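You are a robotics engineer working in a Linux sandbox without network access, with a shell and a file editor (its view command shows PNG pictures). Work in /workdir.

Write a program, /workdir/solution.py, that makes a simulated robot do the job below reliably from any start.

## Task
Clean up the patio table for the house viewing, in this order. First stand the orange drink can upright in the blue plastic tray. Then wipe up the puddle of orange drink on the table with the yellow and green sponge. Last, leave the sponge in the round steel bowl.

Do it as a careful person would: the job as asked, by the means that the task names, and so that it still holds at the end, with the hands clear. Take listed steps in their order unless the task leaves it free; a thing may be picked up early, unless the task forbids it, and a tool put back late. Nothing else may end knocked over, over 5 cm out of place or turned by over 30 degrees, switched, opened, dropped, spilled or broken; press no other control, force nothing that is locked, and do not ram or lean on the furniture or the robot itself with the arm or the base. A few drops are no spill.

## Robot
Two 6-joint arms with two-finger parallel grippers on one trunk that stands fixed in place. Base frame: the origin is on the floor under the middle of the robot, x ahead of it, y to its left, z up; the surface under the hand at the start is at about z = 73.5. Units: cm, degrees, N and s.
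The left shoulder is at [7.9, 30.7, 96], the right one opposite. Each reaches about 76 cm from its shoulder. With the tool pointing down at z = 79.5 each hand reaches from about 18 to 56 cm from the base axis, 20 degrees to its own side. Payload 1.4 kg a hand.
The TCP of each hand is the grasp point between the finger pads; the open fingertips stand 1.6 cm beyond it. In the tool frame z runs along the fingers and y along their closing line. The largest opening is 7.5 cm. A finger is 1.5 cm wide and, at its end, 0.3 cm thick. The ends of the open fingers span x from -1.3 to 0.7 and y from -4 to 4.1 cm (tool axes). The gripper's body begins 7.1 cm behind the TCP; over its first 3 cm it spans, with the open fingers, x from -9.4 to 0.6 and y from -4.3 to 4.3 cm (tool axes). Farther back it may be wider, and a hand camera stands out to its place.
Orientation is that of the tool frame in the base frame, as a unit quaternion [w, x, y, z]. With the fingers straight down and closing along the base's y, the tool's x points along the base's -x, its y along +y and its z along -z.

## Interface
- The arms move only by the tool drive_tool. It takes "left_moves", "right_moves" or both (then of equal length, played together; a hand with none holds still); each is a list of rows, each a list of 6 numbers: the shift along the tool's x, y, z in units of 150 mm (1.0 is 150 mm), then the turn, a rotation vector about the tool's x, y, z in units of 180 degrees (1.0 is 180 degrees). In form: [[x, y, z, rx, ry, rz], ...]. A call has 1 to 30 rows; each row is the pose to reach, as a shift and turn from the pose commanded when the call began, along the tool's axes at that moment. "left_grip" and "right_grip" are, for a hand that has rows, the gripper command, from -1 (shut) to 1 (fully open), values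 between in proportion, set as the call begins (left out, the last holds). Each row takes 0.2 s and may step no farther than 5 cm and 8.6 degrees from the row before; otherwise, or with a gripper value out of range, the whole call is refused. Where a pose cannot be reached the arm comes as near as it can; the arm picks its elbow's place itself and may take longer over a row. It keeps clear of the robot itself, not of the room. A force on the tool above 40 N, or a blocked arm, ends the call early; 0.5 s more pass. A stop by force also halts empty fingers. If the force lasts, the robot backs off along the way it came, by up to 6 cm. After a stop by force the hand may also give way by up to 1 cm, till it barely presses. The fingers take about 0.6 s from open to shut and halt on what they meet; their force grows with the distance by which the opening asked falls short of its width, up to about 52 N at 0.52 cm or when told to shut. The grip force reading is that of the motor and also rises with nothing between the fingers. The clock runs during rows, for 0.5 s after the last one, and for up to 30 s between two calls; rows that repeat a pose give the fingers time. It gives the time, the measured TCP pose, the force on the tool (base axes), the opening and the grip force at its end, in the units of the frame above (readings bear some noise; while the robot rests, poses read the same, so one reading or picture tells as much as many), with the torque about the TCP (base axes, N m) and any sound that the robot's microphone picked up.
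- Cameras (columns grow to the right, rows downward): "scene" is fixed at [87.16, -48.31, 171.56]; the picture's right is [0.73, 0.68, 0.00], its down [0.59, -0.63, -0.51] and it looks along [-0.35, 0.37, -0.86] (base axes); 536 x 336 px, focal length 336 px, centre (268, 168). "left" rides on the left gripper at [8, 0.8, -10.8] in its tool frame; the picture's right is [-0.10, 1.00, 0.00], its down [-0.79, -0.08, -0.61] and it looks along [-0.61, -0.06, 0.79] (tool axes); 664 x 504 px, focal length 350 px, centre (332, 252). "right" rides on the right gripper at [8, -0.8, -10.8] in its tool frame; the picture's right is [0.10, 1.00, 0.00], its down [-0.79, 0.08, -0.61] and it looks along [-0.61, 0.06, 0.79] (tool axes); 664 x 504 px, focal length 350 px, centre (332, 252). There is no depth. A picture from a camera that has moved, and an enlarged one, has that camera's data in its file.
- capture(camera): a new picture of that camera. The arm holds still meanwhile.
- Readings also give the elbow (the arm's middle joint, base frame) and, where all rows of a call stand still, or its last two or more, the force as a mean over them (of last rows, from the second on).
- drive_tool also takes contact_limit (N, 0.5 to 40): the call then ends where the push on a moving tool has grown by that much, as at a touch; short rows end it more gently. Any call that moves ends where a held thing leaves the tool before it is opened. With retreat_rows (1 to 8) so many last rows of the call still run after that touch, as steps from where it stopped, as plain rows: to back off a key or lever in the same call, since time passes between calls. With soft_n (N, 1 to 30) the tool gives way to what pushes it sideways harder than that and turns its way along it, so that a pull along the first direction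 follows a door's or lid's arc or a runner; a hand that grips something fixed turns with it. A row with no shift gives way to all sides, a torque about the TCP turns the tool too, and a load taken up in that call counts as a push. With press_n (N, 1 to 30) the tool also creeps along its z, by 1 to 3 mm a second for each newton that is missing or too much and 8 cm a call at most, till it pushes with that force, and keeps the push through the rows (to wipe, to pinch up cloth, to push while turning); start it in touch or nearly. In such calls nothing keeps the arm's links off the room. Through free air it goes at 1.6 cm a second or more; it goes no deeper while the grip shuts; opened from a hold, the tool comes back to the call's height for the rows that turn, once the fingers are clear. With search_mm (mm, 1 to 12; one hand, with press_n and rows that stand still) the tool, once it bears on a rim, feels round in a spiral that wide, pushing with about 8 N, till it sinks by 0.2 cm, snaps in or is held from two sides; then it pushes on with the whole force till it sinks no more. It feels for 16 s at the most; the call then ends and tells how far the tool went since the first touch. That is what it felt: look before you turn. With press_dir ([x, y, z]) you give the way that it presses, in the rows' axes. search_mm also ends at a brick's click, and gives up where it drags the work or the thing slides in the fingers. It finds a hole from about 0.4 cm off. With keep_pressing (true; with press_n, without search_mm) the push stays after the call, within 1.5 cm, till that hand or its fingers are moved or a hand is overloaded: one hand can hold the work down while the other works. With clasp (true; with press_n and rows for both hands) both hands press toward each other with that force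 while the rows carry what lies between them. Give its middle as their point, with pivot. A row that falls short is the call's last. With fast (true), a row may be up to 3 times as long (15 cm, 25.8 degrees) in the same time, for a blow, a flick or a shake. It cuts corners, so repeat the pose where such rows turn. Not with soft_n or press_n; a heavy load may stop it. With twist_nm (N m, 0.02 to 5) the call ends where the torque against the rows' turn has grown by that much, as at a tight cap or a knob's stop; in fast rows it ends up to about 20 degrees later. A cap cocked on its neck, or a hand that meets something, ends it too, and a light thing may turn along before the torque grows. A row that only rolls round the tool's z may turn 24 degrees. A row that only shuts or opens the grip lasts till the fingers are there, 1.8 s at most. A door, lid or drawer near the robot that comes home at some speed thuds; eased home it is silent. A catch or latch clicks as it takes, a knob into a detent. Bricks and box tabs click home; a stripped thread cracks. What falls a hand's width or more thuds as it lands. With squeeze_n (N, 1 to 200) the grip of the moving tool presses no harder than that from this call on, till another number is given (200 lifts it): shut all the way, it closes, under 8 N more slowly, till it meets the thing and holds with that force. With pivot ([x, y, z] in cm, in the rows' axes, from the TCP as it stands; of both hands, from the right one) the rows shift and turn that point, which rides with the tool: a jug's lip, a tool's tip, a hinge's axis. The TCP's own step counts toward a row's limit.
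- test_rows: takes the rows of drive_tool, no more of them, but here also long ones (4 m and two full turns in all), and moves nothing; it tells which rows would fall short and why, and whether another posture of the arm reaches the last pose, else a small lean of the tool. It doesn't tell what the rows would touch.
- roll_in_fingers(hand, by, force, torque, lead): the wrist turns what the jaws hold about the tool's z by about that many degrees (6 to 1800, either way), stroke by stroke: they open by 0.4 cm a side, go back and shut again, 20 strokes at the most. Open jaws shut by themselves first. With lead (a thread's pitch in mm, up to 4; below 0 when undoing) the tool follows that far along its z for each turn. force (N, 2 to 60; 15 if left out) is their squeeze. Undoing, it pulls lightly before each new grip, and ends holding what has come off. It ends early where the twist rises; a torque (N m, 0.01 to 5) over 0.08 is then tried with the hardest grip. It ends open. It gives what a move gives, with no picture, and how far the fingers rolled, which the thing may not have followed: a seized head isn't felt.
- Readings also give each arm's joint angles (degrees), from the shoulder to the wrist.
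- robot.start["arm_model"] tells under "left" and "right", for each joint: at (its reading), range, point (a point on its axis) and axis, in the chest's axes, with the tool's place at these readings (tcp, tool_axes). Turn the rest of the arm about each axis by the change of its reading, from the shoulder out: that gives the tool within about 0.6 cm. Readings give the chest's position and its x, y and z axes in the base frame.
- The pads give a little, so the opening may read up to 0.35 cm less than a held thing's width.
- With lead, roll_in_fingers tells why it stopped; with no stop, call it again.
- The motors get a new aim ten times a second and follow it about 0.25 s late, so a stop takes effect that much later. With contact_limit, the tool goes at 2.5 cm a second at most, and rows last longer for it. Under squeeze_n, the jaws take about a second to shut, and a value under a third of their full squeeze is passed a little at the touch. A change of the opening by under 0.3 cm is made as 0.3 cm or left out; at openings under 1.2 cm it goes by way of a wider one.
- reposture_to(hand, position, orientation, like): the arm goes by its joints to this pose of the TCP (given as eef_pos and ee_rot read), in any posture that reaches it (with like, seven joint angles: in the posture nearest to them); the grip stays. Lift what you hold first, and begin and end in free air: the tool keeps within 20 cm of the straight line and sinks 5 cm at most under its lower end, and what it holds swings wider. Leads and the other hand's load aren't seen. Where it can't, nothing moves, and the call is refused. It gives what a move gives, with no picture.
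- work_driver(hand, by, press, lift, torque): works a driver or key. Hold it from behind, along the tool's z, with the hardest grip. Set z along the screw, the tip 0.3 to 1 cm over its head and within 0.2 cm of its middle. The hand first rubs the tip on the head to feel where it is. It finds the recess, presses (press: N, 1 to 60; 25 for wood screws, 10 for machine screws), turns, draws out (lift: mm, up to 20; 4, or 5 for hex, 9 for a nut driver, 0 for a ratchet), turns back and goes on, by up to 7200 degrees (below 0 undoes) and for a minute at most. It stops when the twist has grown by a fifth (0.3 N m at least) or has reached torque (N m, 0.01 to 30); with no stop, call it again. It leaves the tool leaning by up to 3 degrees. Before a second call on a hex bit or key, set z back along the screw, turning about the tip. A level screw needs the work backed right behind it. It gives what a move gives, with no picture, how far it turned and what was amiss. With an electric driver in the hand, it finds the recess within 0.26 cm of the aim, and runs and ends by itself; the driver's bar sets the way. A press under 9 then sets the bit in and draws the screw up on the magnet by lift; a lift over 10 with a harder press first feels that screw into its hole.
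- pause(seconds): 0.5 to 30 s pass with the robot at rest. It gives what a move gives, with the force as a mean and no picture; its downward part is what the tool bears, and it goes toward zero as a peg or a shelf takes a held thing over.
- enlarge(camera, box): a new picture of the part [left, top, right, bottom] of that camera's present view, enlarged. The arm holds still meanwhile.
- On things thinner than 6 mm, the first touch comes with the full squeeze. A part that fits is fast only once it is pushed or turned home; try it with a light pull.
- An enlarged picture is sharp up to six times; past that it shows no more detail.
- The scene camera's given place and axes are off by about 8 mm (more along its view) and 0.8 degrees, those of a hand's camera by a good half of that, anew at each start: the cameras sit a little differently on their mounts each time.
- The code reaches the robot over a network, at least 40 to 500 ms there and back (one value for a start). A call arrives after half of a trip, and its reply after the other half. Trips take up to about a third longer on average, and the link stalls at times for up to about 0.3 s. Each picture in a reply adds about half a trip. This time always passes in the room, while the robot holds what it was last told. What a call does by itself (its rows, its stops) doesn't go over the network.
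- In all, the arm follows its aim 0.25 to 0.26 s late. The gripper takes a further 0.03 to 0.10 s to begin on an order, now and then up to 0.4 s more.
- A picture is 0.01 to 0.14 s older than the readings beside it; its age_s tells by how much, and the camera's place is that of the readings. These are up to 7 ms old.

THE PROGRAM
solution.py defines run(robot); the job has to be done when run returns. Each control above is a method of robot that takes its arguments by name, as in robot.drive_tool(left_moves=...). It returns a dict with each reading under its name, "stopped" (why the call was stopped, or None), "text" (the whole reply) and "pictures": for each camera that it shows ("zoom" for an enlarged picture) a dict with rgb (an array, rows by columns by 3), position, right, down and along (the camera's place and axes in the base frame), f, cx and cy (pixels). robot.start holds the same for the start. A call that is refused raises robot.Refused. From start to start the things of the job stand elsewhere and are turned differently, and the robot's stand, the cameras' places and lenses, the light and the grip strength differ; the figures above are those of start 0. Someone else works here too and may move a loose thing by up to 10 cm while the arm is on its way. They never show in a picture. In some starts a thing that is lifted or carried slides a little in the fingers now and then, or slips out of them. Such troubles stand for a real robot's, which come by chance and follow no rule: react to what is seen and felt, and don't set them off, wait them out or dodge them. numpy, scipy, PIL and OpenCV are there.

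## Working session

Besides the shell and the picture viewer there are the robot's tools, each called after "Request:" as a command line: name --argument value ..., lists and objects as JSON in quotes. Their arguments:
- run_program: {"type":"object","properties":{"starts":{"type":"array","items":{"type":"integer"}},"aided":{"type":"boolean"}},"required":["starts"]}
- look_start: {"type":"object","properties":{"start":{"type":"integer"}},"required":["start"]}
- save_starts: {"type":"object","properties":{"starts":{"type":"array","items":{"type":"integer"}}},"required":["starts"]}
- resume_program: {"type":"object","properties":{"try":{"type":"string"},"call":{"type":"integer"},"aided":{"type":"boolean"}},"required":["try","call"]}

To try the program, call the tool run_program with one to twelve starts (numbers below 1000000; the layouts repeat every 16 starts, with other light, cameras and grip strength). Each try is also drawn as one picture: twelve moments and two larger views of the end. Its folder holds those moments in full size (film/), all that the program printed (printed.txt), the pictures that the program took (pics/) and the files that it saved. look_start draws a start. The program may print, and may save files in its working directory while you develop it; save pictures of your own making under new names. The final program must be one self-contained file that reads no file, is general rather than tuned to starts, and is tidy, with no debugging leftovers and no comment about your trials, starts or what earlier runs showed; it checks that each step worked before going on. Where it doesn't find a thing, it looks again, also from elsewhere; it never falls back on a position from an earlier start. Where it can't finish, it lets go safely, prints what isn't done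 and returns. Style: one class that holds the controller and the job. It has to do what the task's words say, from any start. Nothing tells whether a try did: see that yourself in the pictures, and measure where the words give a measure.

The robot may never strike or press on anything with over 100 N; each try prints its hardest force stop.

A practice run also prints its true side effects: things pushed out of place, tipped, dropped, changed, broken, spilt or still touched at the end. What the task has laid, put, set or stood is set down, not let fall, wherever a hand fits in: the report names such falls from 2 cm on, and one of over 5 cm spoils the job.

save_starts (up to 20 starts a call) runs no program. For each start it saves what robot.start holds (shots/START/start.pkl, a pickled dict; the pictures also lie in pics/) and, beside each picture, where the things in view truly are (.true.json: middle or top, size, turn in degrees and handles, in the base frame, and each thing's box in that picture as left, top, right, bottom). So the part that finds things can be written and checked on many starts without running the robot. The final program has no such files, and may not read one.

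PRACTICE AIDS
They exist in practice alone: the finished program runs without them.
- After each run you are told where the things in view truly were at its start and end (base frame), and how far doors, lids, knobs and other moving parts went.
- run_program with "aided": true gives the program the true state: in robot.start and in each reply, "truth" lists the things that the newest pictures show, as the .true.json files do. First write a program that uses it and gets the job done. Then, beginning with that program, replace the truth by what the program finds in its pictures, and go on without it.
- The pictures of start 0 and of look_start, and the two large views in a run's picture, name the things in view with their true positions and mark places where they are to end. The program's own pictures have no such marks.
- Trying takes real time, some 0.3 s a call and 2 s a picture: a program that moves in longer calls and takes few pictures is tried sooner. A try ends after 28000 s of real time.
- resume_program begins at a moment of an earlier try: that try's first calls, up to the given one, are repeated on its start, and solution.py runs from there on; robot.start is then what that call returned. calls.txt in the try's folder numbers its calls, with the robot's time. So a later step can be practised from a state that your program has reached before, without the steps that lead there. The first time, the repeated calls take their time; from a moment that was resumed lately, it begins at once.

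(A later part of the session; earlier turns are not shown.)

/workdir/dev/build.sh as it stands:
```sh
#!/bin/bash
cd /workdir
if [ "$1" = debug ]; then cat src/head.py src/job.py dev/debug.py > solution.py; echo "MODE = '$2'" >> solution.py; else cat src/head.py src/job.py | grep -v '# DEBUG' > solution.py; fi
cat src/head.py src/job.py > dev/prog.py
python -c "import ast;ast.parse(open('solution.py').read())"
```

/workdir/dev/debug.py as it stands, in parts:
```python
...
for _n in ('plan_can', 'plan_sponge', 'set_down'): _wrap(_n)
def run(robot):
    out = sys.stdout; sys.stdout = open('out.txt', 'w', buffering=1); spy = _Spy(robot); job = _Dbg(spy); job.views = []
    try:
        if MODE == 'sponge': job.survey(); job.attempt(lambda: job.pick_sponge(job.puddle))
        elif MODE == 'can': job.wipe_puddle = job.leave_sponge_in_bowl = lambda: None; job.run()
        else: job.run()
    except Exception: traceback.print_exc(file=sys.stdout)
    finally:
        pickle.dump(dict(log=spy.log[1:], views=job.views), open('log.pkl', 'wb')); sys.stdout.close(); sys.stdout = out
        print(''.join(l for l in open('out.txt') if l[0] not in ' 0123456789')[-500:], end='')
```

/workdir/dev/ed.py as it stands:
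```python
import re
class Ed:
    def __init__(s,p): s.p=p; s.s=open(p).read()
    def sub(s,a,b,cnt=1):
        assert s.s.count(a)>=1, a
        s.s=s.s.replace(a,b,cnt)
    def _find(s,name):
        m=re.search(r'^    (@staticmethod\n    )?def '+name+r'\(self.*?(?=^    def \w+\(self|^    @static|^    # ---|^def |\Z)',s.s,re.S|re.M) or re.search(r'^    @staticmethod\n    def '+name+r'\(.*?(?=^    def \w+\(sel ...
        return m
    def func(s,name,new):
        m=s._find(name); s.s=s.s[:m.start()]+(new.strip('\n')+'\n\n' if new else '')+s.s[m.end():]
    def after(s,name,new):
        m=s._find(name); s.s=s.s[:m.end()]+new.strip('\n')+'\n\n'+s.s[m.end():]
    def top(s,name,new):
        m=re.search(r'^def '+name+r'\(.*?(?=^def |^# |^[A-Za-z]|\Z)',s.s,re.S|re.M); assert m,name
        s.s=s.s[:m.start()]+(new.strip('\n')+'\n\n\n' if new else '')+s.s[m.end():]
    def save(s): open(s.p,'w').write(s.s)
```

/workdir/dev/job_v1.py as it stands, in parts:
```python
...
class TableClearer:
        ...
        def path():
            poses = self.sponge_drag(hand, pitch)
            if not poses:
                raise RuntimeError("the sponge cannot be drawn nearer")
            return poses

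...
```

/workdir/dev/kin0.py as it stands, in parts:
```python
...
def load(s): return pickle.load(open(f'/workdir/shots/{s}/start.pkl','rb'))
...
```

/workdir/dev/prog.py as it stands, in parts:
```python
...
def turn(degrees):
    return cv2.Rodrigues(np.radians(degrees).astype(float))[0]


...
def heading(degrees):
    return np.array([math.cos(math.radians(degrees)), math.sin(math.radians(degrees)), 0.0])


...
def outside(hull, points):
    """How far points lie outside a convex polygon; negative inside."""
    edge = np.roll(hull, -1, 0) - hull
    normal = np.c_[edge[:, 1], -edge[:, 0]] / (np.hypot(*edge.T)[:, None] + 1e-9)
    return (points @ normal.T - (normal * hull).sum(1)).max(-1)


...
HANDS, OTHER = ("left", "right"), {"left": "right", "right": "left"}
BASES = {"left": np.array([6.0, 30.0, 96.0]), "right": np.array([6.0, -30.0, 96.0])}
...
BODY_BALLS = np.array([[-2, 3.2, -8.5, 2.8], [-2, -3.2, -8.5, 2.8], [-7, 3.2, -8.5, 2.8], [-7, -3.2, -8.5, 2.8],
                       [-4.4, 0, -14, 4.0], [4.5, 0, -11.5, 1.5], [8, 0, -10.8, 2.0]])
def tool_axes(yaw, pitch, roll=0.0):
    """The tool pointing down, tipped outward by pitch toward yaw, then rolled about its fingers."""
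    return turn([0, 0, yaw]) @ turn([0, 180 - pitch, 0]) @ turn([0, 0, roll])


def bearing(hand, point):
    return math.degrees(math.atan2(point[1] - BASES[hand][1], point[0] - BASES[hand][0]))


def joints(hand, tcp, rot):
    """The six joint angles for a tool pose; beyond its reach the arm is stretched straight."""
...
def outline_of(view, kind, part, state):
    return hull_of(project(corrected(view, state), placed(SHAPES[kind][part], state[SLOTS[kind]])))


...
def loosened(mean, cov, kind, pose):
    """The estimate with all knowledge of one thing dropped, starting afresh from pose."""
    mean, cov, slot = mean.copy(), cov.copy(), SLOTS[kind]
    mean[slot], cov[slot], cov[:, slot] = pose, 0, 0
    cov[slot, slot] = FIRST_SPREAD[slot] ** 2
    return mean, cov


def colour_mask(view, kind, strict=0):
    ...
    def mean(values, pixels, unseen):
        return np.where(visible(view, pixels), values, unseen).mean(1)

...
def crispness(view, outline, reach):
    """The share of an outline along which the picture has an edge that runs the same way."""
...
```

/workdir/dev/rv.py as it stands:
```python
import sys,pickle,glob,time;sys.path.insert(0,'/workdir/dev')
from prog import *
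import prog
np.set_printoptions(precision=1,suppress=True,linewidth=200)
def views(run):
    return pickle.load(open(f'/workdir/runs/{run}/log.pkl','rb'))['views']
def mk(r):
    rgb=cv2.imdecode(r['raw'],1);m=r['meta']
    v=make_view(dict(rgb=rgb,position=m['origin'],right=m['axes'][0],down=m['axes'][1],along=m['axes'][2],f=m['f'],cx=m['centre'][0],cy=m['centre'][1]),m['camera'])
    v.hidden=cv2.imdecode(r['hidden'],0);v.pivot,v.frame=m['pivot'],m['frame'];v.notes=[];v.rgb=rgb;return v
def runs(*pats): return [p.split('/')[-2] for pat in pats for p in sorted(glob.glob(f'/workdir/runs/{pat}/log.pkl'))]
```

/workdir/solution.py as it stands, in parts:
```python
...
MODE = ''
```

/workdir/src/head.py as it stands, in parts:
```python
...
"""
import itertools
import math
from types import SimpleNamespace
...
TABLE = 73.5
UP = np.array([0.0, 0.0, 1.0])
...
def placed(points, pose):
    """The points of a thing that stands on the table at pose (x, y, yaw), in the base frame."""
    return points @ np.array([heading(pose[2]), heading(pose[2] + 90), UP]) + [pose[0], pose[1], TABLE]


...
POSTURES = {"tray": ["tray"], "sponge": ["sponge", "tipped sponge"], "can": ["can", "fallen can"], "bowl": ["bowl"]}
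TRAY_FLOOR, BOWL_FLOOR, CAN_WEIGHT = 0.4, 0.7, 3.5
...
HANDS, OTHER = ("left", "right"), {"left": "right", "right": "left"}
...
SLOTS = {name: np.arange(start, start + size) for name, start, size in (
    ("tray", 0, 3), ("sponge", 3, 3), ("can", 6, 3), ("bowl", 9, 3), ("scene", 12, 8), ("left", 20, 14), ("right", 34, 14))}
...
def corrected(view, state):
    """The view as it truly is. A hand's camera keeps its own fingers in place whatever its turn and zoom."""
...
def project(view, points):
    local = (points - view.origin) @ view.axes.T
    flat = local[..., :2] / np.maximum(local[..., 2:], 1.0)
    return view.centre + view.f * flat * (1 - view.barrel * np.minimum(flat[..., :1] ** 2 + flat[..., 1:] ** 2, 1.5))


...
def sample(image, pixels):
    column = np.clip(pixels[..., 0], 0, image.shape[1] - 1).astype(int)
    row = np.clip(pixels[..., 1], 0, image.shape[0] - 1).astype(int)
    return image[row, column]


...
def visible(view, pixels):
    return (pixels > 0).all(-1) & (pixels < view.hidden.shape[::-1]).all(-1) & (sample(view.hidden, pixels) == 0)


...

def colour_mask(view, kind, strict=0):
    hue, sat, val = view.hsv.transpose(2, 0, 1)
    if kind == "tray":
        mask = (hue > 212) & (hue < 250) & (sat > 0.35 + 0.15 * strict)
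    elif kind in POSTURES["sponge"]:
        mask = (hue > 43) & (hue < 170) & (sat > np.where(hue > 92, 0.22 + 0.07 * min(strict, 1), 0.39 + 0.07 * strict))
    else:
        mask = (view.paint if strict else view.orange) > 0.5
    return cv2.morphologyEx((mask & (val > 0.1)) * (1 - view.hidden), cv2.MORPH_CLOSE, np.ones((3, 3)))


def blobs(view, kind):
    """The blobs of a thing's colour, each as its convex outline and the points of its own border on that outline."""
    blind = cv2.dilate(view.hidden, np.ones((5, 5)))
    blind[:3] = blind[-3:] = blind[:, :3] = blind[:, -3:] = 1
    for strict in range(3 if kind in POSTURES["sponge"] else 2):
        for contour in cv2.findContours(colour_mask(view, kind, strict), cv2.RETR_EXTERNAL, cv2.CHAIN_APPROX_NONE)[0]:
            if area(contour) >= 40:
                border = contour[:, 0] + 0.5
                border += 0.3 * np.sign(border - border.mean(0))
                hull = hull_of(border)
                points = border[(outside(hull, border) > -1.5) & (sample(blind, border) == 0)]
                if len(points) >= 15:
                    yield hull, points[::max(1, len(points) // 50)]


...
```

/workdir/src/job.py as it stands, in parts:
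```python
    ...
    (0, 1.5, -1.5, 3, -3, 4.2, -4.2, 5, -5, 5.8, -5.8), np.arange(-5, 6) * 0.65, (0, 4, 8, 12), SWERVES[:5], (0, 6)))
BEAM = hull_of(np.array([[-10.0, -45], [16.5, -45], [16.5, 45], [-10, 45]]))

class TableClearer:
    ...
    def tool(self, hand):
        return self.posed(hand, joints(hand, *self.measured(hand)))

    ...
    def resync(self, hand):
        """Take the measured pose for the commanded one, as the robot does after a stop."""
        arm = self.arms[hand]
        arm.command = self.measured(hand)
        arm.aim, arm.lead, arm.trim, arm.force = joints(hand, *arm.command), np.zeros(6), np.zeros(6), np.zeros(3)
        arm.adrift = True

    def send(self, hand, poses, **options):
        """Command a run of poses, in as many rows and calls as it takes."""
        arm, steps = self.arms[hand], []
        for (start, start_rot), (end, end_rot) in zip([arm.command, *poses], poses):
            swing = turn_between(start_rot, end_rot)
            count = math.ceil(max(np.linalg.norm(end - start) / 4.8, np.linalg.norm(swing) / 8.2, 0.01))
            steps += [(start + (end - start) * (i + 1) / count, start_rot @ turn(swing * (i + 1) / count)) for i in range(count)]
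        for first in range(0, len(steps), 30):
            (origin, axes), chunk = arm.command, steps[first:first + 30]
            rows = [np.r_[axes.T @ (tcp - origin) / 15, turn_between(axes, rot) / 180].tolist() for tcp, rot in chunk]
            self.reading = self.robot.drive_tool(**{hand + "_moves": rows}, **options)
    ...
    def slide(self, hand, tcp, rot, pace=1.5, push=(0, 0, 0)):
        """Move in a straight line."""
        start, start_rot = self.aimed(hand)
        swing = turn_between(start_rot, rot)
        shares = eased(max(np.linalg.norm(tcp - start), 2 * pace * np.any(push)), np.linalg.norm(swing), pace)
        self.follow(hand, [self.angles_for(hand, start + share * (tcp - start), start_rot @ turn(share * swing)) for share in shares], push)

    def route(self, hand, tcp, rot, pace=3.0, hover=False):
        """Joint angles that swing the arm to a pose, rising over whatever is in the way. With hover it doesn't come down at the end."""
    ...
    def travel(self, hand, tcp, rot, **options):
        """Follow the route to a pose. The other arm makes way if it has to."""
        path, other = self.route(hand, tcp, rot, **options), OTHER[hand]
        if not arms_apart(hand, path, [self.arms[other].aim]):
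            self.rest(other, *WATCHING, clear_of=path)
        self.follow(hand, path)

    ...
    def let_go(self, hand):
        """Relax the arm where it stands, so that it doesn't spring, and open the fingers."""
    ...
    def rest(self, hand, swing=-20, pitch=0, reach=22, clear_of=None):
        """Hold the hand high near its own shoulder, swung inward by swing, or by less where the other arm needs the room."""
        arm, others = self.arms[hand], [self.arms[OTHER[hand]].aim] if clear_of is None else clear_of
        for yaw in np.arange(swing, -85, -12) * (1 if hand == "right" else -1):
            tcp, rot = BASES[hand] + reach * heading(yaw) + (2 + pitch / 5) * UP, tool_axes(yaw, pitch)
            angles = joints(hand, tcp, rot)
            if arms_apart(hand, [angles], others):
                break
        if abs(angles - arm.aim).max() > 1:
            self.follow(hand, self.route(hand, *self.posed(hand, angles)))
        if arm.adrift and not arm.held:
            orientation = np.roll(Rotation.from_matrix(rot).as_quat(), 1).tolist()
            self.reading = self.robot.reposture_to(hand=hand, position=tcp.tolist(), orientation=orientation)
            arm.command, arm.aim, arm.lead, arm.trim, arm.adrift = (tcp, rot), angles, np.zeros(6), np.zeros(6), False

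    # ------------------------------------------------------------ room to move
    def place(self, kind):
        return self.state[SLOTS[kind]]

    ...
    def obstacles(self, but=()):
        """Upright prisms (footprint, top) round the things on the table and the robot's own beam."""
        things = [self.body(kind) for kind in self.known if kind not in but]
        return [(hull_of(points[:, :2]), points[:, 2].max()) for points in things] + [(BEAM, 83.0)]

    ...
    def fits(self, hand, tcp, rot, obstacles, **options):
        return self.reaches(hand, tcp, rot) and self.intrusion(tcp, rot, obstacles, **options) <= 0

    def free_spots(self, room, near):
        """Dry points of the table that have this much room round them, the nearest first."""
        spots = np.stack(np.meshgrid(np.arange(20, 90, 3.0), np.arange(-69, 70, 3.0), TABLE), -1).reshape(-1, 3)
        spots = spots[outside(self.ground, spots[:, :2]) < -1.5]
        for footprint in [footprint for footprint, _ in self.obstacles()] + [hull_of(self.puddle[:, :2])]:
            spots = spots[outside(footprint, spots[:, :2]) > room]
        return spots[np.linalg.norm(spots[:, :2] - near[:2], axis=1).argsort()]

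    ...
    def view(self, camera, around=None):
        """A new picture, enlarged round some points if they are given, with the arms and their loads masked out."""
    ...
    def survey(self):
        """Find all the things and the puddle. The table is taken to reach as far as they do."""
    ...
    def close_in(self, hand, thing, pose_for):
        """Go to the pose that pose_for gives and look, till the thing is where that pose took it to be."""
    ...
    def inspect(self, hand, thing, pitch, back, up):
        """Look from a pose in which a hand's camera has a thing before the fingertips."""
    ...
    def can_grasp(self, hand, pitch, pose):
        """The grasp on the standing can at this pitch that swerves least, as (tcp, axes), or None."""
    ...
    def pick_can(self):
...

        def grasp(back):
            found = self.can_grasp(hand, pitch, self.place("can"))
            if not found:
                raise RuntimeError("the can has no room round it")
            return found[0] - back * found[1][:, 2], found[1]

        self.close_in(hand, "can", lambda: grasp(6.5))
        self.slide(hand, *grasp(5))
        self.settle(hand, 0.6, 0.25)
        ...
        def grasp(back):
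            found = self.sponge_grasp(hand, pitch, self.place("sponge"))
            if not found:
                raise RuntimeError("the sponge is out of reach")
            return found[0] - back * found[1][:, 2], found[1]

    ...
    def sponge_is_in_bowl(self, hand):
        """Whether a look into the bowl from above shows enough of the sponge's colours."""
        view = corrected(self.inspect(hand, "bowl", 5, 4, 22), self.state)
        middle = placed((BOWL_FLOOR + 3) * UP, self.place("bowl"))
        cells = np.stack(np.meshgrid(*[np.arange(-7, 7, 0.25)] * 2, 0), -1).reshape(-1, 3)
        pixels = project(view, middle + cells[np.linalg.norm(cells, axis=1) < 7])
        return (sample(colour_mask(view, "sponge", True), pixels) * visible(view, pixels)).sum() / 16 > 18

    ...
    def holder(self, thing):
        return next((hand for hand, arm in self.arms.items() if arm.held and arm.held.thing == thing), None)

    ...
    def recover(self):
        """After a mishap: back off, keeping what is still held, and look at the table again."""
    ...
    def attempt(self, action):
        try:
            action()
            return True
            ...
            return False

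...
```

```bash
cd /workdir/dev; export OMP_NUM_THREADS=1; cat > /tmp/t2.py <<'E'
import sys;sys.path[:0]=['/workdir/dev']
from rv import *
V={r['n']:r for r in views('022_start98')}
out=[]
for n in (82,94):
    v=mk(V[n]);o=outline_of(v,'sponge',0,V[n]['before'][0]);x0,y0=(o.min(0)-50).astype(int);x1,y1=(o.max(0)+40).astype(int)
    row=[v.rgb[y0:y1,x0:x1,::-1]]+[np.dstack([colour_mask(v,'sponge',s)[y0:y1,x0:x1]*255]*3) for s in range(3)]
    out.append(cv2.resize(np.hstack(row),(1200,290)))
    c=o.mean(0).astype(int)
    for dy in (-45,-25,0,15,35): print(n,dy,v.hsv[c[1]+dy,c[0]].round(2).tolist())
    print('pud',v.hsv[c[1]-45,c[0]-110].round(2).tolist(),v.hsv[c[1]-20,c[0]-100].round(2).tolist(),'table',v.hsv[c[1]+20,c[0]+100].round(2).tolist(), 'crisp',crispness(v,o,3))
cv2.imwrite('/tmp/a.png',np.vstack(out))
E
python /tmp/t2.py; python rep.py '02[12]_*'
```

```text
tray   scene 81/81 err mean [-0.64, 0.1] p50,90,100 [1.07 2.1  3.14] strain [0.  0.8 2.6] score [1.07, 1.25]
tray   far   189/191 err mean [-0.7, 0.07] p50,90,100 [1.03 2.17 3.42] strain [0.2 1.  3. ] score [1.18, 1.26]
sponge scene 49/50 err mean [-0.36, 0.5] p50,90,100 [1.29 1.96 2.4 ] strain [0.   0.24 1.1 ] score [0.95, 1.13]
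sponge far   137/139 err mean [-0.52, 0.37] p50,90,100 [1.05 1.76 3.21] strain [0.3 1.5 7.7] score [0.93, 1.22]
sponge near  52/56 err mean [-0.51, 0.23] p50,90,100 [0.95 1.73 2.48] strain [0.45 2.09 3.1 ] score [0.98, 1.25]
can    scene 57/59 err mean [-0.55, 0.14] p50,90,100 [1.01 2.33 4.47] strain [0.   0.64 1.2 ] score [0.94, 1.13]
can    far   149/150 err mean [-0.24, 0.15] p50,90,100 [0.76 2.03 2.72] strain [0.3  1.92 6.6 ] score [1.02, 1.2]
can    near  21/21 err mean [-0.06, 0.06] p50,90,100 [0.74 1.41 1.62] strain [0.5 0.9 3.8] score [1.07, 1.22]
bowl   scene 58/69 err mean [-0.51, 0.37] p50,90,100 [1.38 2.79 3.22] strain [0.05 0.4  1.4 ] score [1.0, 1.15]
bowl   far   134/143 err mean [-0.64, 0.29] p50,90,100 [0.95 3.03 4.7 ] strain [0.6  2.44 6.7 ] score [1.02, 1.22]
odd 28 of 46
time [0.57 1.92]
miss 021_start84 58 right sponge d16 sh1.0 [-0.52 -0.17] sponge m0.66 a0.54 st1.4 sh1.01 mv0 sc0.87 [ 66.9 -27.8   7.2]
miss 022_start101 60 left sponge d15 sh0.9 [-1.53  0.13] sponge m0.61 a0.66 st0.3 sh0.91 mv0 sc0.87 [ 59.9   7.  153. ]
FALSE 022_start104 23 scene can d143 sh1.1 [-1.16 -4.32] can m0.66 a0.85 st0.4 sh1.09 mv0 sc1.00 [ 50.   17.9 -28.6]
miss 022_start104 108 right bowl d29 sh0.9 [ 0.66 -0.01] bowl m0.69 a0.65 st14.9 sh0.95 mv0 sc0.81 [ 41.6 -26.9  10.9]
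miss 022_start106 16 right can d27 sh0.9 [-0.58 -9.09] can m0.45 a0.76 st0.1 sh0.76 mv1 sc0.61 [ 40.6   5.1 -11.4]
FALSE 022_start106 112 right sponge d35 sh1.0 [-4.45 -0.03] tipped_sponge m0.76 a0.84 st0.1 sh1.03 mv1 sc0.90 [ 39.8 -28.8   2.1]
FALSE 022_start106 112 right bowl d34 sh1.0 [-4.7  -0.09] bowl m0.85 a0.92 st3.8 sh1.01 mv0 sc1.18 [ 38.2 -30.8  36.1]
FALSE 022_start106 116 scene sponge d101 sh1.1 [-3.2   0.62] tipped_sponge m0.78 a0.64 st0.1 sh1.06 mv0 sc1.04 [ 39.6 -27.5   1.4]
FALSE 022_start106 116 scene bowl d101 sh1.0 [-2.84  0.22] bowl m0.75 a0.93 st0.0 sh1.02 mv0 sc1.12 [ 38.8 -30.4  36.1]
FALSE 022_start106 118 left bowl d65 sh0.9 [-2.59  0.38] bowl m0.68 a0.93 st0.7 sh0.80 mv0 sc1.04 [ 38.7 -30.   40.2]
FALSE 022_start106 120 right tray d66 sh1.0 [-2.53 -0.44] tray m0.89 a0.95 st1.1 sh0.98 mv0 sc1.25 [ 72.6  -6.5 143.4]
FALSE 022_start106 120 right sponge d39 sh1.0 [-2.72  0.48] tipped_sponge m0.80 a0.76 st0.5 sh1.03 mv0 sc1.10 [ 40.5 -28.2   3.8]
FALSE 022_start106 120 right bowl d39 sh0.7 [-2.82  0.47] bowl m0.64 a0.96 st2.2 sh0.54 mv0 sc1.00 [ 38.1 -30.   44.3]
FALSE 022_start106 122 right sponge d33 sh1.0 [-2.8   0.41] tipped_sponge m0.63 a0.82 st0.5 sh1.04 mv0 sc0.96 [ 40.3 -28.6   1. ]
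96 badTraceback (most recent call last):
  File "/tmp/t2.py", line 6, in <module>
    v=mk(V[n]);o=outline_of(v,'sponge',0,V[n]['before'][0]);x0,y0=(o.min(0)-50).astype(int);x1,y1=(o.max(0)+40).astype(int)
                 ~~~~~~~~~~^^^^^^^^^^^^^^^^^^^^^^^^^^^^^^^^
  File "/workdir/dev/prog.py", line 300, in outline_of
    return hull_of(project(corrected(view, state), placed(SHAPES[kind][part], state[SLOTS[kind]])))
                           ~~~~~~~~~^^^^^^^^^^^^^
  File "/workdir/dev/prog.py", line 217, in corrected
    pivot, frame, _ = arm_pose(view.camera, view.angles + error[8:])
                                            ^^^^^^^^^^^
AttributeError: 'types.SimpleNamespace' object has no attribute 'angles'
```

View /tmp/a.png

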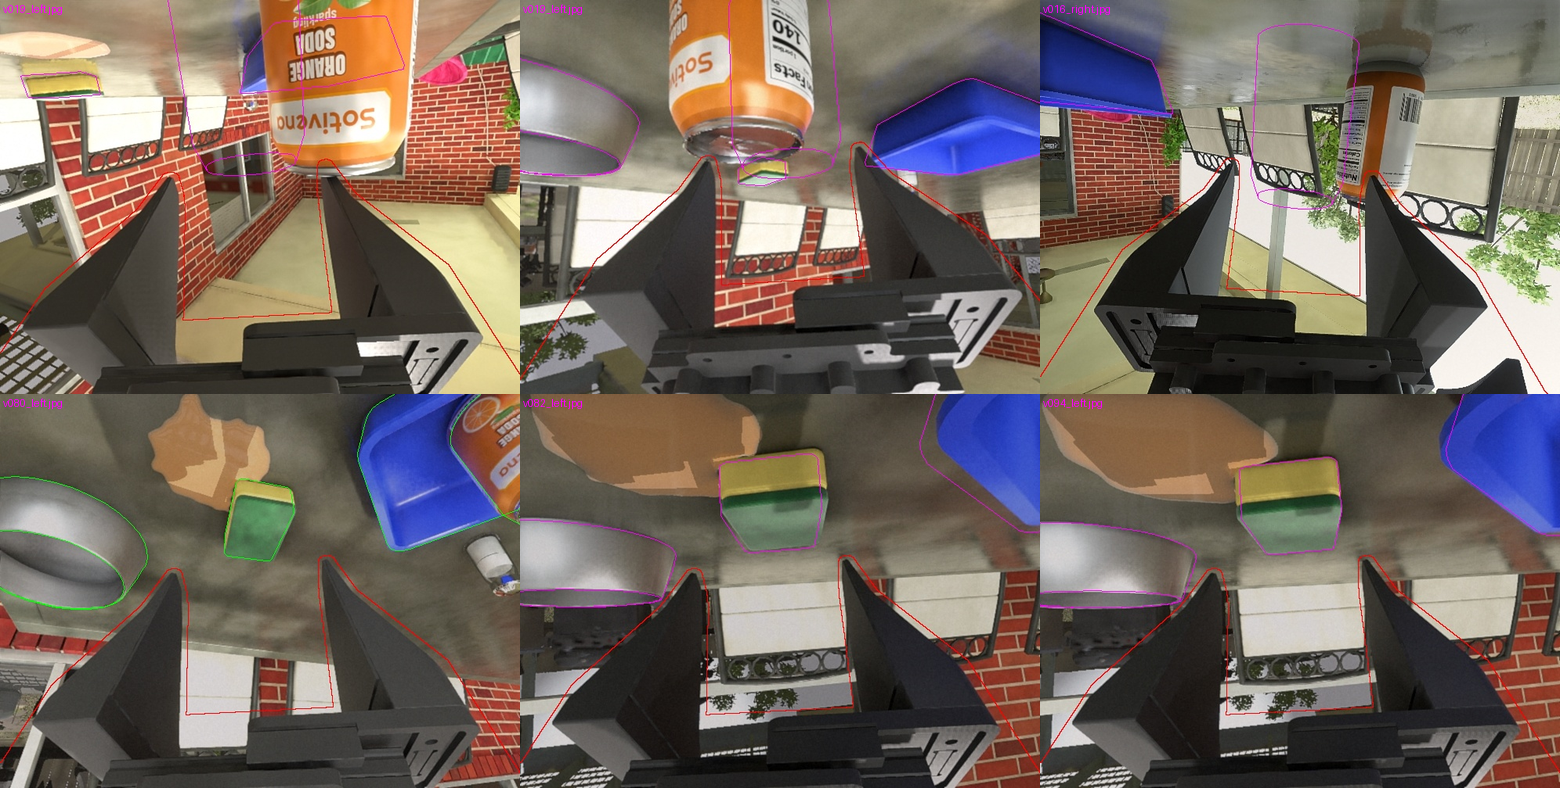

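```bash
cd /workdir/dev; export OMP_NUM_THREADS=1; sed -i "s/v.notes=\[\];v.rgb=rgb;return v/v.notes=[];v.rgb=rgb;v.angles=m.get('angles');return v/" rv.py; python /tmp/t2.py
```

```text
82 -45 [47.810001373291016, 0.5799999833106995, 0.5600000023841858]
82 -25 [47.66999816894531, 0.5699999928474426, 0.5699999928474426]
82 0 [117.9800033569336, 0.23000000417232513, 0.44999998807907104]
82 15 [120.73999786376953, 0.20000000298023224, 0.5699999928474426]
82 35 [112.87000274658203, 0.18000000715255737, 0.4300000071525574]
pud [27.549999237060547, 0.4699999988079071, 0.699999988079071] [28.489999771118164, 0.5099999904632568, 0.5299999713897705] table [42.66999816894531, 0.23000000417232513, 0.4300000071525574] crisp 0.43079975
94 -45 [48.790000915527344, 0.5799999833106995, 0.5799999833106995]
94 -25 [48.650001525878906, 0.5699999928474426, 0.6000000238418579]
94 0 [121.86000061035156, 0.25, 0.5299999713897705]
94 15 [116.94000244140625, 0.1899999976158142, 0.6000000238418579]
94 35 [112.75, 0.1899999976158142, 0.4699999988079071]
pud [29.3700008392334, 0.5, 0.550000011920929] [28.139999389648438, 0.46000000834465027, 0.5299999713897705] table [39.0, 0.23999999463558197, 0.41999998688697815] crisp 0.69995093
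```

View /tmp/a.png

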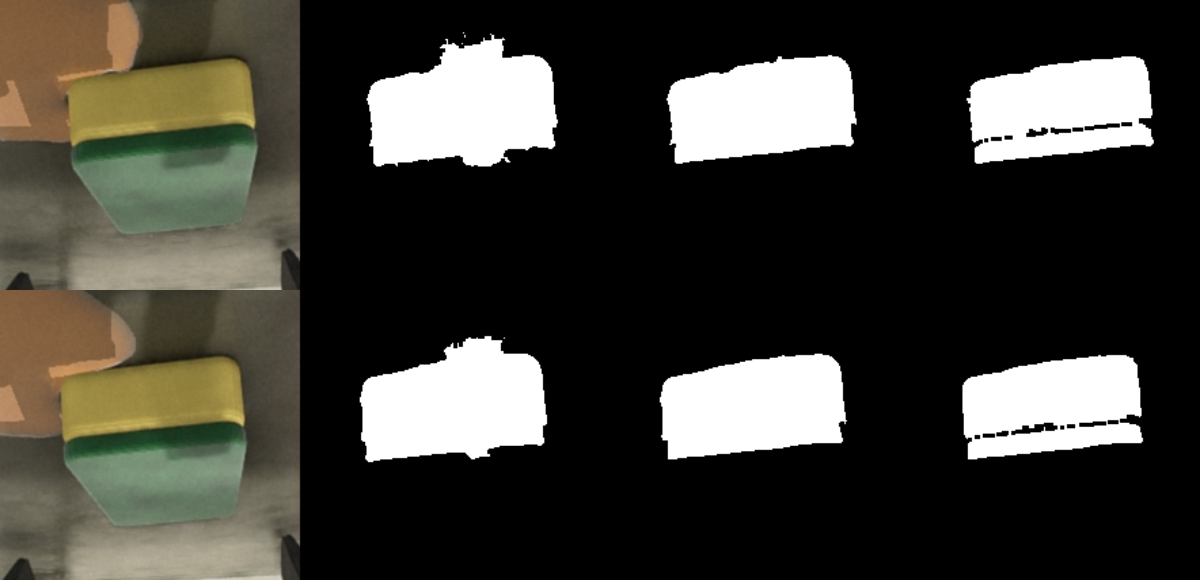

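```bash
cd /workdir; grep -E 'LOOK' -A1 runs/022_start103/out.txt | awk '/LOOK/{n=$1; c=$3; next} n>80 && n<131 {print n,c,$0}' | sed -E 's/(tray|bowl|[a-z_]*sponge) m[^|]*\|?//g; s/ +/ /g' | grep can | cut -c1-170; grep -E 'LOOK|PLAN' runs/022_start101/out.txt | sed -E 's/ cam \[.*//; s/(bowl|sponge|can):\[[^]]*\](e\[[^]]*\])? ?//g' | head -16; cd dev; cat > /tmp/t3.py <<'E'
import sys;sys.path[:0]=['/workdir/dev']
from rv import *
V={r['n']:r for r in views('022_start103')}
ims=[]
for n in [int(a) for a in sys.argv[1:]]:
    r=V[min(V,key=lambda k:abs(k-n))];im=mk(r).rgb[...,::-1].copy();cv2.putText(im,str(r['n']),(5,20),0,.7,(255,0,255),2);ims.append(cv2.resize(im,(600,455)));print(r['n'],r['truth']['can'])
cv2.imwrite('/tmp/a.png',np.vstack([np.hstack(ims[:3]),np.hstack(ims[3:])]))
E
python /tmp/t3.py 85 87 99 106 129 156
```

```text
87 scene can m0.22 a0.72 st0.1 sh1.06 mv0 sc0.51 [51.9 45.5 28. ] | 
89 left can m0.38 a0.70 st0.1 sh0.34 mv1 sc0.51 [54.3 43.6 5.4] | 
91 right can m0.36 a0.81 st0.1 sh1.03 mv1 sc0.53 [56.5 44.9 34.5] | 
92 scene can m0.22 a0.68 st0.0 sh1.06 mv0 sc0.49 [52. 45.2 15.3] | 
93 left can m0.38 a1.00 st0.0 sh0.43 mv1 sc0.63 [54.2 42.8 15.7] | fallen_can m0.56 a0.87 st0.0 sh0.97 mv1 sc0.71 [ 57.9 18.8 195.1] | 
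94 right can m0.42 a0.95 st0.0 sh0.49 mv1 sc0.66 [53.2 11.6 8.3] | fallen_can m0.40 a0.90 st0.0 sh0.31 mv1 sc0.56 [ 60.7 20.1 382.6] | 
96 left can m0.40 a0.66 st0.2 sh0.85 mv1 sc0.51 [20.6 18.1 26.2] | fallen_can m0.41 a0.89 st0.0 sh0.66 mv1 sc0.57 [ 49.2 23.5 276.6] | 
99 right can m0.45 a0.86 st0.3 sh0.41 mv1 sc0.64 [ 61.1 -32.8 24. ] | 
102 left can m0.32 a0.73 st0.0 sh1.01 mv1 sc0.46 [53.9 16.1 8.4] | fallen_can m0.32 a0.65 st0.0 sh1.02 mv1 sc0.38 [ 52. 21. 296.3] | 
104 right can m0.54 a0.93 st0.0 sh0.47 mv1 sc0.76 [ 98.3 -67.2 15.8] | 
106 left can m0.53 a0.86 st3.0 sh1.03 mv1 sc0.69 [ 17.6 -62.2 33.5] | 
109 right can m0.37 a0.71 st0.1 sh1.03 mv1 sc0.50 [51.2 15.7 12.3] | fallen_can m0.55 a0.91 st0.0 sh0.90 mv1 sc0.72 [ 58.4 17.9 354.4] | 
112 left can m0.54 a1.00 st0.0 sh0.51 mv1 sc0.79 [100.7 -55. 31.5] | 
114 right can m0.42 a0.74 st0.2 sh1.02 mv1 sc0.56 [52.9 13.1 29.9] | fallen_can m0.62 a0.89 st0.1 sh1.02 mv1 sc0.77 [ 56.2 17.8 151.2] | 
116 left can m0.36 a0.87 st0.3 sh1.02 mv1 sc0.55 [49.9 16. 1.2] | fallen_can m0.37 a0.82 st0.1 sh1.02 mv1 sc0.49 [ 53.1 19.8 313. ] | 
118 right can m0.52 a0.89 st1.1 sh0.65 mv1 sc0.72 [ 78.4 -45.2 37.7] | fallen_can m0.44 a0.80 st3.8 sh1.05 mv1 sc0.52 [ 89.1 -40.6 356.8]
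121 scene can m0.44 a0.75 st0.1 sh1.05 mv1 sc0.58 [54. 12.1 36.5] | fallen_can m0.69 a0.92 st0.1 sh1.06 mv1 sc0.85 [ 57.3 18.8 171.6] | 
123 left can m0.38 a0.82 st2.1 sh1.03 mv1 sc0.54 [51.9 15.1 -0.3] | fallen_can m0.83 a0.95 st1.0 sh1.02 mv1 sc1.00 [ 55.7 17.9 181.6] | 
125 right fallen_can m0.51 a0.88 st0.0 sh0.25 mv1 sc0.71 [ 59.9 16.9 144.6] | can m0.43 a0.78 st0.1 sh0.65 mv1 sc0.59 [ 52.1 12.5 179. ] | 
129 left fallen_can m0.59 a0.66 st0.1 sh1.01 mv0 sc0.85 [ 57.3 18.6 186.9] | can m0.36 a0.65 st0.7 sh1.02 mv1 sc0.46 [ 54.6 18.4 186.4] | 
  5 LOOK scene 0.8s tray:[67.5 33.5  4.8]e[ 1.7 -0.7]
  7 LOOK left 1.5s tray:[66.2 33.6  4.9]e[ 0.4 -0.6]
  9 LOOK right 2.2s tray:[ 66.   33.6 184.8]e[ 0.2 -0.6]
   PLAN plan_can ('left', 40) 0.0s
 11 LOOK left 0.9s tray:[ 65.4  33.5 185.1]e[-0.4 -0.7]
 13 LOOK left 1.8s tray:[ 65.4  33.5 184.6]e[-0.4 -0.7]
   PLAN plan_can ('left', 40) 0.0s
 15 LOOK left 0.6s 
 25 LOOK scene 0.1s
 26 LOOK right 0.4s tray:[ 60.9  36.5 183.3]e[-0.8 -0.7]
 28 LOOK scene 0.1s tray:[61.2 36.7  3.7]e[-0.5 -0.5]
 29 LOOK right 0.7s tray:[61.2 36.7  3.8]e[-0.5 -0.5]
   PLAN set_down 0.1202486968988552 0.0s
 37 LOOK left 1.0s tray:[61.2 36.8  3.9]e[-0.5 -0.4]
   PLAN plan_sponge ('left', 35) 0.5s
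 39 LOOK left 0.6s 
87 [ 55.9  18.8 -88.   76.8  90. ]
87 [ 55.9  18.8 -88.   76.8  90. ]
99 [ 55.9  18.8 -88.   76.8  90. ]
106 [ 55.9  18.8 -88.   76.8  90. ]
129 [ 55.9  18.8 -88.   76.8  90. ]
156 [ 55.9  18.8 -88.   76.8  90. ]
```

View /tmp/a.png

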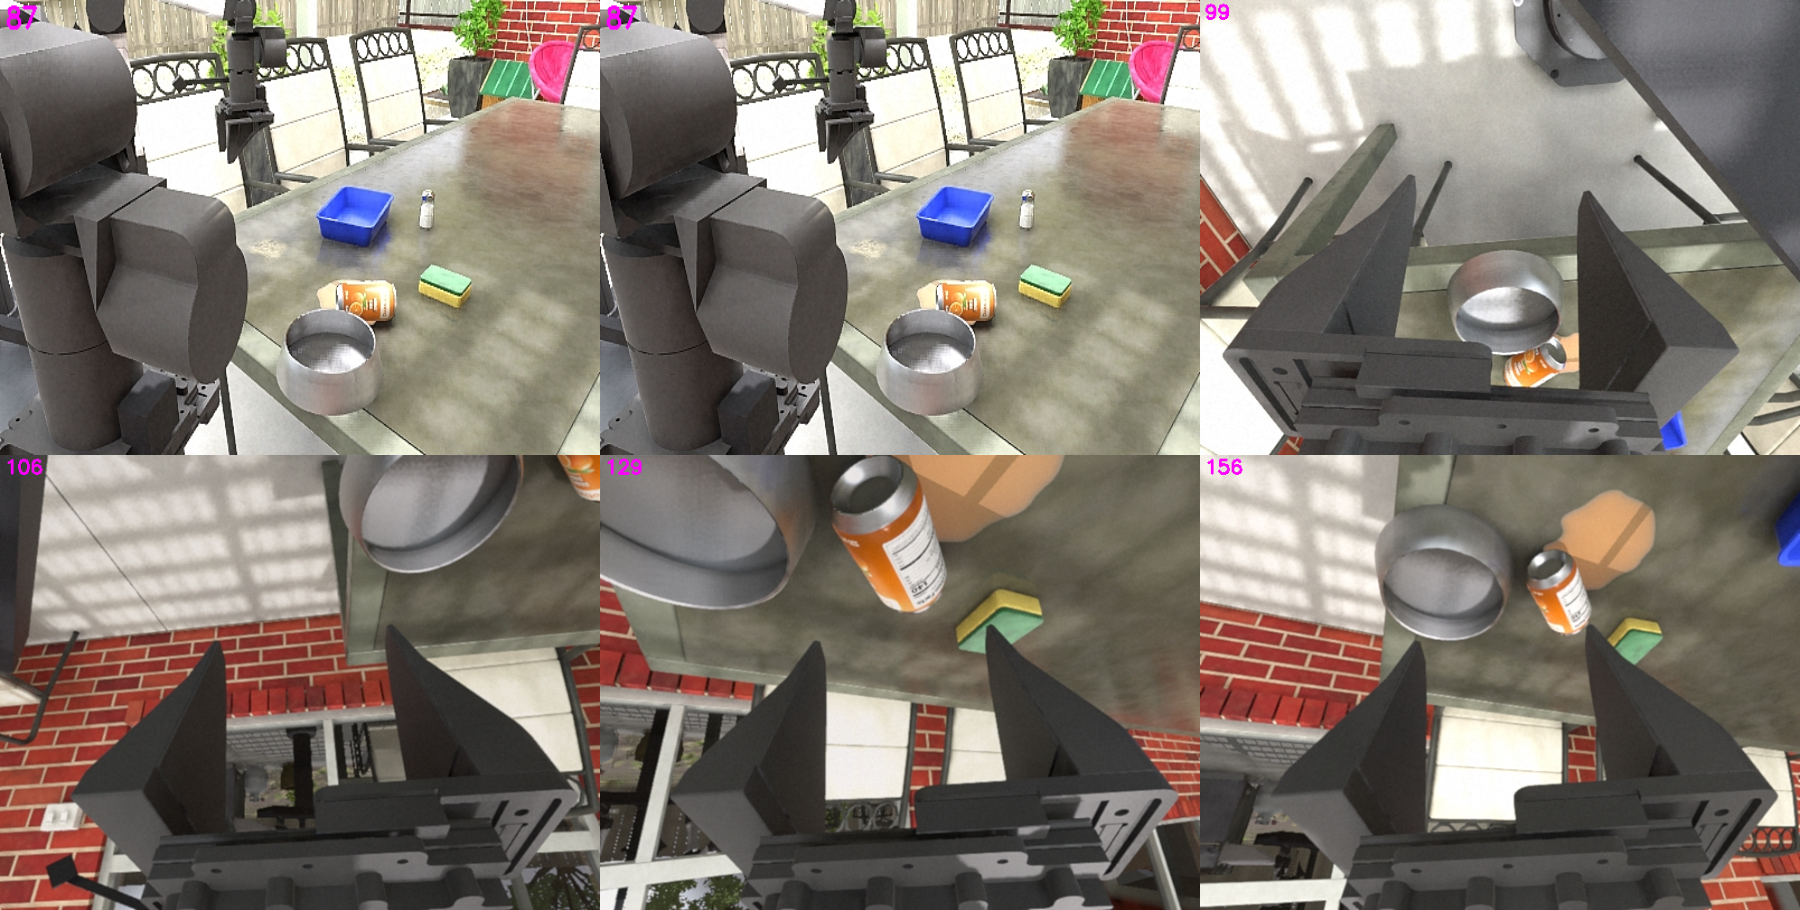

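```bash
cd /workdir/dev; cat > /tmp/t4.py <<'E'
import sys;sys.path[:0]=['/workdir/dev']
from rv import *
rows=[]
for run in runs('01[5-9]_*','02*'):
    L=pickle.load(open(f'/workdir/runs/{run}/log.pkl','rb'))['log']
    for i,(name,k,o) in enumerate(L):
        if name!='drive_tool': continue
        h='left' if 'left_moves' in k else 'right'
        w,x,y,z=o[h+'_ee_rot'];R=Rotation.from_quat([x,y,z,w]).as_matrix();p=np.array(o[h+'_eef_pos']);c=p+R@BODY_BALLS[-1,:3]
        rows.append((np.linalg.norm((c-BASES[h])[:2]),run,i+1,h[0],c.round(1).tolist(),'BODY' in o['text'].upper(),joints(h,p,R).round().tolist()))
rows=[r for r in rows if r[4][2]<100 and r[0]<15 or r[5]]
rows.sort()
for r in rows[:22]: print(round(r[0],1),*r[1:])
E
python /tmp/t4.py; grep -m1 "robot's body" ../runs/022_start103/out.txt
```

```text
9.8 022_start103 20 l [15.7, 31.2, 96.6] False [2.0, -39.0, 147.0, 32.0, 3.0, 3.0]
11.3 022_start103 49 l [16.8, 26.5, 91.9] False [-6.0, -21.0, 151.0, 22.0, 10.0, -16.0]
11.4 022_start111 12 l [17.3, 31.5, 95.4] False [10.0, -21.0, 143.0, 31.0, -1.0, -2.0]
11.5 021_start95 25 l [17.0, 33.4, 96.1] False [20.0, -21.0, 142.0, 33.0, 1.0, -3.0]
11.5 021_start95 13 l [17.4, 31.3, 95.6] False [9.0, -21.0, 142.0, 32.0, 0.0, -3.0]
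11.8 022_start103 51 l [17.3, 26.6, 90.4] False [-6.0, -18.0, 153.0, 17.0, 10.0, -15.0]
12.3 017_start39 15 l [17.5, 25.6, 95.9] False [-7.0, -24.0, 142.0, 34.0, 13.0, -20.0]
12.3 022_start103 30 l [13.8, 20.4, 96.1] False [-22.0, -30.0, 144.0, 46.0, 23.0, -45.0]
12.5 022_start103 47 l [13.7, 20.1, 95.8] False [-24.0, -30.0, 145.0, 45.0, 23.0, -47.0]
12.6 022_start103 72 l [18.1, 26.4, 89.1] False [-7.0, -23.0, 158.0, 7.0, 14.0, -17.0]
12.7 022_start103 36 l [14.5, 20.6, 93.9] False [-27.0, -33.0, 149.0, 40.0, 32.0, -47.0]
12.7 022_start103 12 l [18.0, 25.6, 95.8] False [-7.0, -23.0, 142.0, 33.0, 13.0, -20.0]
13.3 022_start103 74 l [18.9, 26.6, 87.7] False [-6.0, -18.0, 159.0, 1.0, 13.0, -16.0]
13.6 022_start103 32 l [16.8, 21.7, 88.8] False [-20.0, -23.0, 157.0, 18.0, 29.0, -40.0]
13.7 022_start103 70 l [16.1, 20.7, 95.9] False [-18.0, -25.0, 142.0, 42.0, 21.0, -43.0]
13.9 022_start103 34 l [17.5, 22.3, 87.5] False [-17.0, -19.0, 158.0, 11.0, 28.0, -37.0]
13.9 022_start103 53 l [19.6, 27.3, 86.0] False [-3.0, -3.0, 154.0, -0.0, 8.0, -13.0]
13.9 022_start103 54 l [19.6, 27.3, 86.0] False [-3.0, -3.0, 154.0, -0.0, 8.0, -13.0]
13.9 022_start103 52 l [19.6, 27.2, 86.0] False [-3.0, -3.0, 154.0, -0.0, 9.0, -13.0]
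14.2 021_start84 91 r [20.2, -29.0, 88.4] False [6.0, -10.0, 152.0, 4.0, -0.0, -3.0]
14.2 022_start103 35 l [18.3, 22.8, 86.7] True [-15.0, -16.0, 159.0, 6.0, 27.0, -35.0]
14.3 022_start103 55 l [20.1, 27.4, 89.0] False [-3.0, -9.0, 150.0, 9.0, 8.0, -13.0]
      !! 35 ["left hand out of reach, approached as far as the arm can: row 3 (row 3: the arm would meet the robot's body; short by 0.8 cm and 0.0 degrees)"]
```

```bash
cd /workdir/dev; export OMP_NUM_THREADS=1; cat > /tmp/e.py <<'E'
import sys;sys.path[:0]=['/workdir/dev']
from ed import Ed
e=Ed('/workdir/src/head.py')
e.sub('''def colour_mask(view, kind, strict=0):
    hue, sat, val = view.hsv.transpose(2, 0, 1)
    if kind == "tray":
        mask = (hue > 212) & (hue < 250) & (sat > 0.35 + 0.15 * strict)
    elif kind in POSTURES["sponge"]:
        mask = (hue > 43) & (hue < 170) & (sat > np.where(hue > 92, 0.22 + 0.07 * min(strict, 1), 0.39 + 0.07 * strict))
    else:
        mask = (view.paint if strict else view.orange) > 0.5
    return cv2.morphologyEx((mask & (val > 0.1)) * (1 - view.hidden), cv2.MORPH_CLOSE, np.ones((3, 3)))
''','''def colour_masks(view, kind):
    """Where the picture has a thing's colours, by several measures of how strong they have to be."""
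    hue, sat, val = view.hsv.transpose(2, 0, 1)
    if kind == "tray":
        masks = [(hue > 212) & (hue < 250) & (sat > least) for least in (0.35, 0.5)]
    elif kind in POSTURES["sponge"]:
        masks = [(hue > 43) & (hue < 170) & (sat > np.where(hue > 92, green, yellow))
                 for green, yellow in ((0.22, 0.39), (0.29, 0.46), (0.29, 0.53), (0.13, 0.46))]
    else:
        masks = [view.orange > 0.5, view.paint > 0.5]
    return [cv2.morphologyEx((mask & (val > 0.1)) * (1 - view.hidden), cv2.MORPH_CLOSE, np.ones((3, 3))) for mask in masks]
''')
e.sub('''    for strict in range(3 if kind in POSTURES["sponge"] else 2):
        for contour in cv2.findContours(colour_mask(view, kind, strict), ''','''    for mask in colour_masks(view, kind):
        for contour in cv2.findContours(mask, ''')
e.save()
e=Ed('/workdir/src/job.py')
e.sub('colour_mask(view, "sponge", True)','colour_masks(view, "sponge")[0]')
e.sub('[[-10.0, -45], [16.5, -45], [16.5, 45], [-10, 45]]','[[-10.0, -45], [18, -45], [18, 45], [-10, 45]]')
e.sub('(BEAM, 83.0)','(BEAM, 84.5)')
e.sub('''        arm.adrift = True

''','''        arm.adrift = True

    def pin(self, hand):
        """After a stop the robot's command is known only roughly, as the arm sags from it. Set it outright, in free air."""
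        arm = self.arms[hand]
        if arm.adrift:
            orientation = np.roll(Rotation.from_matrix(arm.command[1]).as_quat(), 1).tolist()
            with contextlib.suppress(self.robot.Refused):
                self.reading = self.robot.reposture_to(hand=hand, position=arm.command[0].tolist(), orientation=orientation)
                arm.adrift = False

''')
e.sub('''        path, other = self.route(hand, tcp, rot, **options), OTHER[hand]
''','''        self.pin(hand)
        path, other = self.route(hand, tcp, rot, **options), OTHER[hand]
''')
e.sub('''        if arm.adrift and not arm.held:
            orientation = np.roll(Rotation.from_matrix(rot).as_quat(), 1).tolist()
            self.reading = self.robot.reposture_to(hand=hand, position=tcp.tolist(), orientation=orientation)
            arm.command, arm.aim, arm.lead, arm.trim, arm.adrift = (tcp, rot), angles, np.zeros(6), np.zeros(6), False
''','''        self.pin(hand)
''')
e.sub('''        def grasp(back):
            found = self.can_grasp(hand, pitch, self.place("can"))
            if not found:
                raise RuntimeError("the can has no room round it")
            return found[0] - back * found[1][:, 2], found[1]

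        self.close_in(hand, "can", lambda: grasp(6.5))
''','''        def grasp(back, height=0):
            found = self.can_grasp(hand, pitch, self.place("can"))
            if not found:
                raise RuntimeError("the can has no room round it")
            return np.maximum(found[0] - back * found[1][:, 2], [-np.inf, -np.inf, TABLE + height]), found[1]

        self.close_in(hand, "can", lambda: grasp(7, 14))
        self.close_in(hand, "can", lambda: grasp(6.5))
''')
e.save()
e=Ed('/workdir/src/head.py');e.sub('import itertools\n','import contextlib\nimport itertools\n');e.save()
E
python /tmp/e.py; ./build.sh debug; cat > /tmp/t5.py <<'E'
import sys;sys.path[:0]=['/workdir/dev']
from rv import *
for run in runs('017*','02[12]_*'):
    o=[]
    for r in views(run):
        v=mk(r);st=r['after'][0];cv=corrected(v,st);m=placed((BOWL_FLOOR+3)*UP,st[SLOTS['bowl']])
        if v.camera=='scene' or 'bowl' not in r['after'][1] or np.linalg.norm((cv.origin-m)[:2])>22: continue
        cells=np.stack(np.meshgrid(*[np.arange(-7,7,.25)]*2,0),-1).reshape(-1,3);px=project(cv,m+cells[np.linalg.norm(cells,axis=1)<7])
        if visible(v,px).mean()<.6: continue
        T=r['truth'];inb=np.linalg.norm((T['sponge']-T['bowl'])[:2])<5
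        o.append(('IN' if inb else 'e')+'/'.join(str(int((sample(k,px)*visible(v,px)).sum()/16)) for k in colour_masks(v,'sponge')[:2]))
    print(run[4:],*dict.fromkeys(o),end=' ; ')
E
python /tmp/t5.py
```

```text
start34 ; start37 ; start39 IN63/60 ; start40 e0/0 IN64/58 ; start42 IN61/58 ; start46 IN60/58 ; start80 e0/0 IN61/59 ; start81 e0/0 IN61/57 ; start83 e0/0 IN61/58 ; start84 IN59/56 ; start86 e0/0 IN59/55 ; start89 e0/0 IN58/54 ; start91 IN58/53 ; start92 e0/0 IN58/54 ; start93 e0/0 ; start95 IN62/60 ; start101 ; start103 e0/0 ; start104 IN61/58 ; start106 IN23/14 IN27/20 IN22/12 IN29/19 IN16/12 IN23/19 IN22/15 IN21/14 IN30/20 IN28/20 IN20/13 IN29/20 ; start110 IN60/58 ; start111 IN62/60 ; start93 e0/0 IN57/53 ; start98 ; 
```

```bash
cd /workdir/dev; sed -i 's/.sum() \/ 16 > 18/.sum() \/ 16 > 10/' ../src/job.py; python - <<'E'
import pickle
L=pickle.load(open('/workdir/runs/022_start103/log.pkl','rb'))['log']
for name,k,o in L[::-1]:
    t=[t for t in o.get('truth',[]) if 'can' in t['name']]
    if t: print(t);break
E
```

```text
[{'name': 'drink can', 'centre': [55.9, 18.8, 76.8], 'size': [6.6, 6.6, 11.5], 'yaw': -88.0, 'tilt': 90, 'foot_top_z': [72.5, 81.1]}]
```

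```bash
cd /workdir/dev; cat > /tmp/e.py <<'E'
import sys;sys.path[:0]=['/workdir/dev']
from ed import Ed
e=Ed('/workdir/dev/debug.py')
e.sub('''def run(robot):
''','''def _topple(job, spy):
    job.survey()
    for _ in range(4):
        if job.attempt(job.pick_can): break
        job.attempt(job.recover)
    hand = job.holder('can'); held = job.arms[hand].held; rng = np.random.default_rng(int(abs(spy.start['left_eef_pos'][0]) * 1000))
    goal = (job.place('tray') + job.tool(hand)[0]) / 2 + rng.normal(0, 4, 3); tcp0, rot0 = job.tool(hand)
    for spot, az in itertools.product(job.free_spots(6, goal), rng.uniform(0, 360, 4)):
        if any(outside(f, (spot + 11 * heading(az))[:2]) < 3 for f, _ in job.obstacles()) or (spot + 12 * heading(az))[0] < 38: continue
        lean = turn(38 * heading(az + 90)); rot = lean @ tool_axes(bearing(hand, spot), held.pitch); tcp = spot + lean @ (held.height * UP) + 2.4 * UP
        if job.fits(hand, tcp, rot, job.obstacles()) and job.fits(hand, tcp - 8 * rot[:, 2] + 3 * UP, rot, job.obstacles()): break
    job.travel(hand, tcp + UP, rot, pace=2.0); job.slide(hand, tcp, rot, push=-3 * UP); job.let_go(hand); job.slide(hand, tcp - 8 * rot[:, 2] + 5 * UP, rot)
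    job.reading = spy.pause(seconds=3); spy.az = az; print('TOPPLED', hand, spot[:2], 'az', round(az))
    job.recover(); print('TRUTH', spy.truth['can'])
def _views(job, spy):
    for hand in HANDS:
        job.known['can'] = 'fallen can'; job.state, job.cov = loosened(job.state, job.cov, 'can', [*spy.truth['can'][:2], spy.az]); job.cov[6:9, 6:9] = np.diag([2, 2, 400])
        for v in ((15, 6, 19), (5, 0, 14)): job.attempt(lambda: job.inspect(hand, 'can', *v))
        job.rest(hand)
def run(robot):
''')
e.sub('''        elif MODE == 'can':''','''        elif MODE == 'fall': _topple(job, spy); _views(job, spy)
        elif MODE == 'right': _topple(job, spy); job.survey = job.wipe_puddle = job.leave_sponge_in_bowl = lambda: None; job.run()
        elif MODE == 'can':''')
e.save()
E
python /tmp/e.py; ./build.sh debug fall
```

```text
(no output)
```

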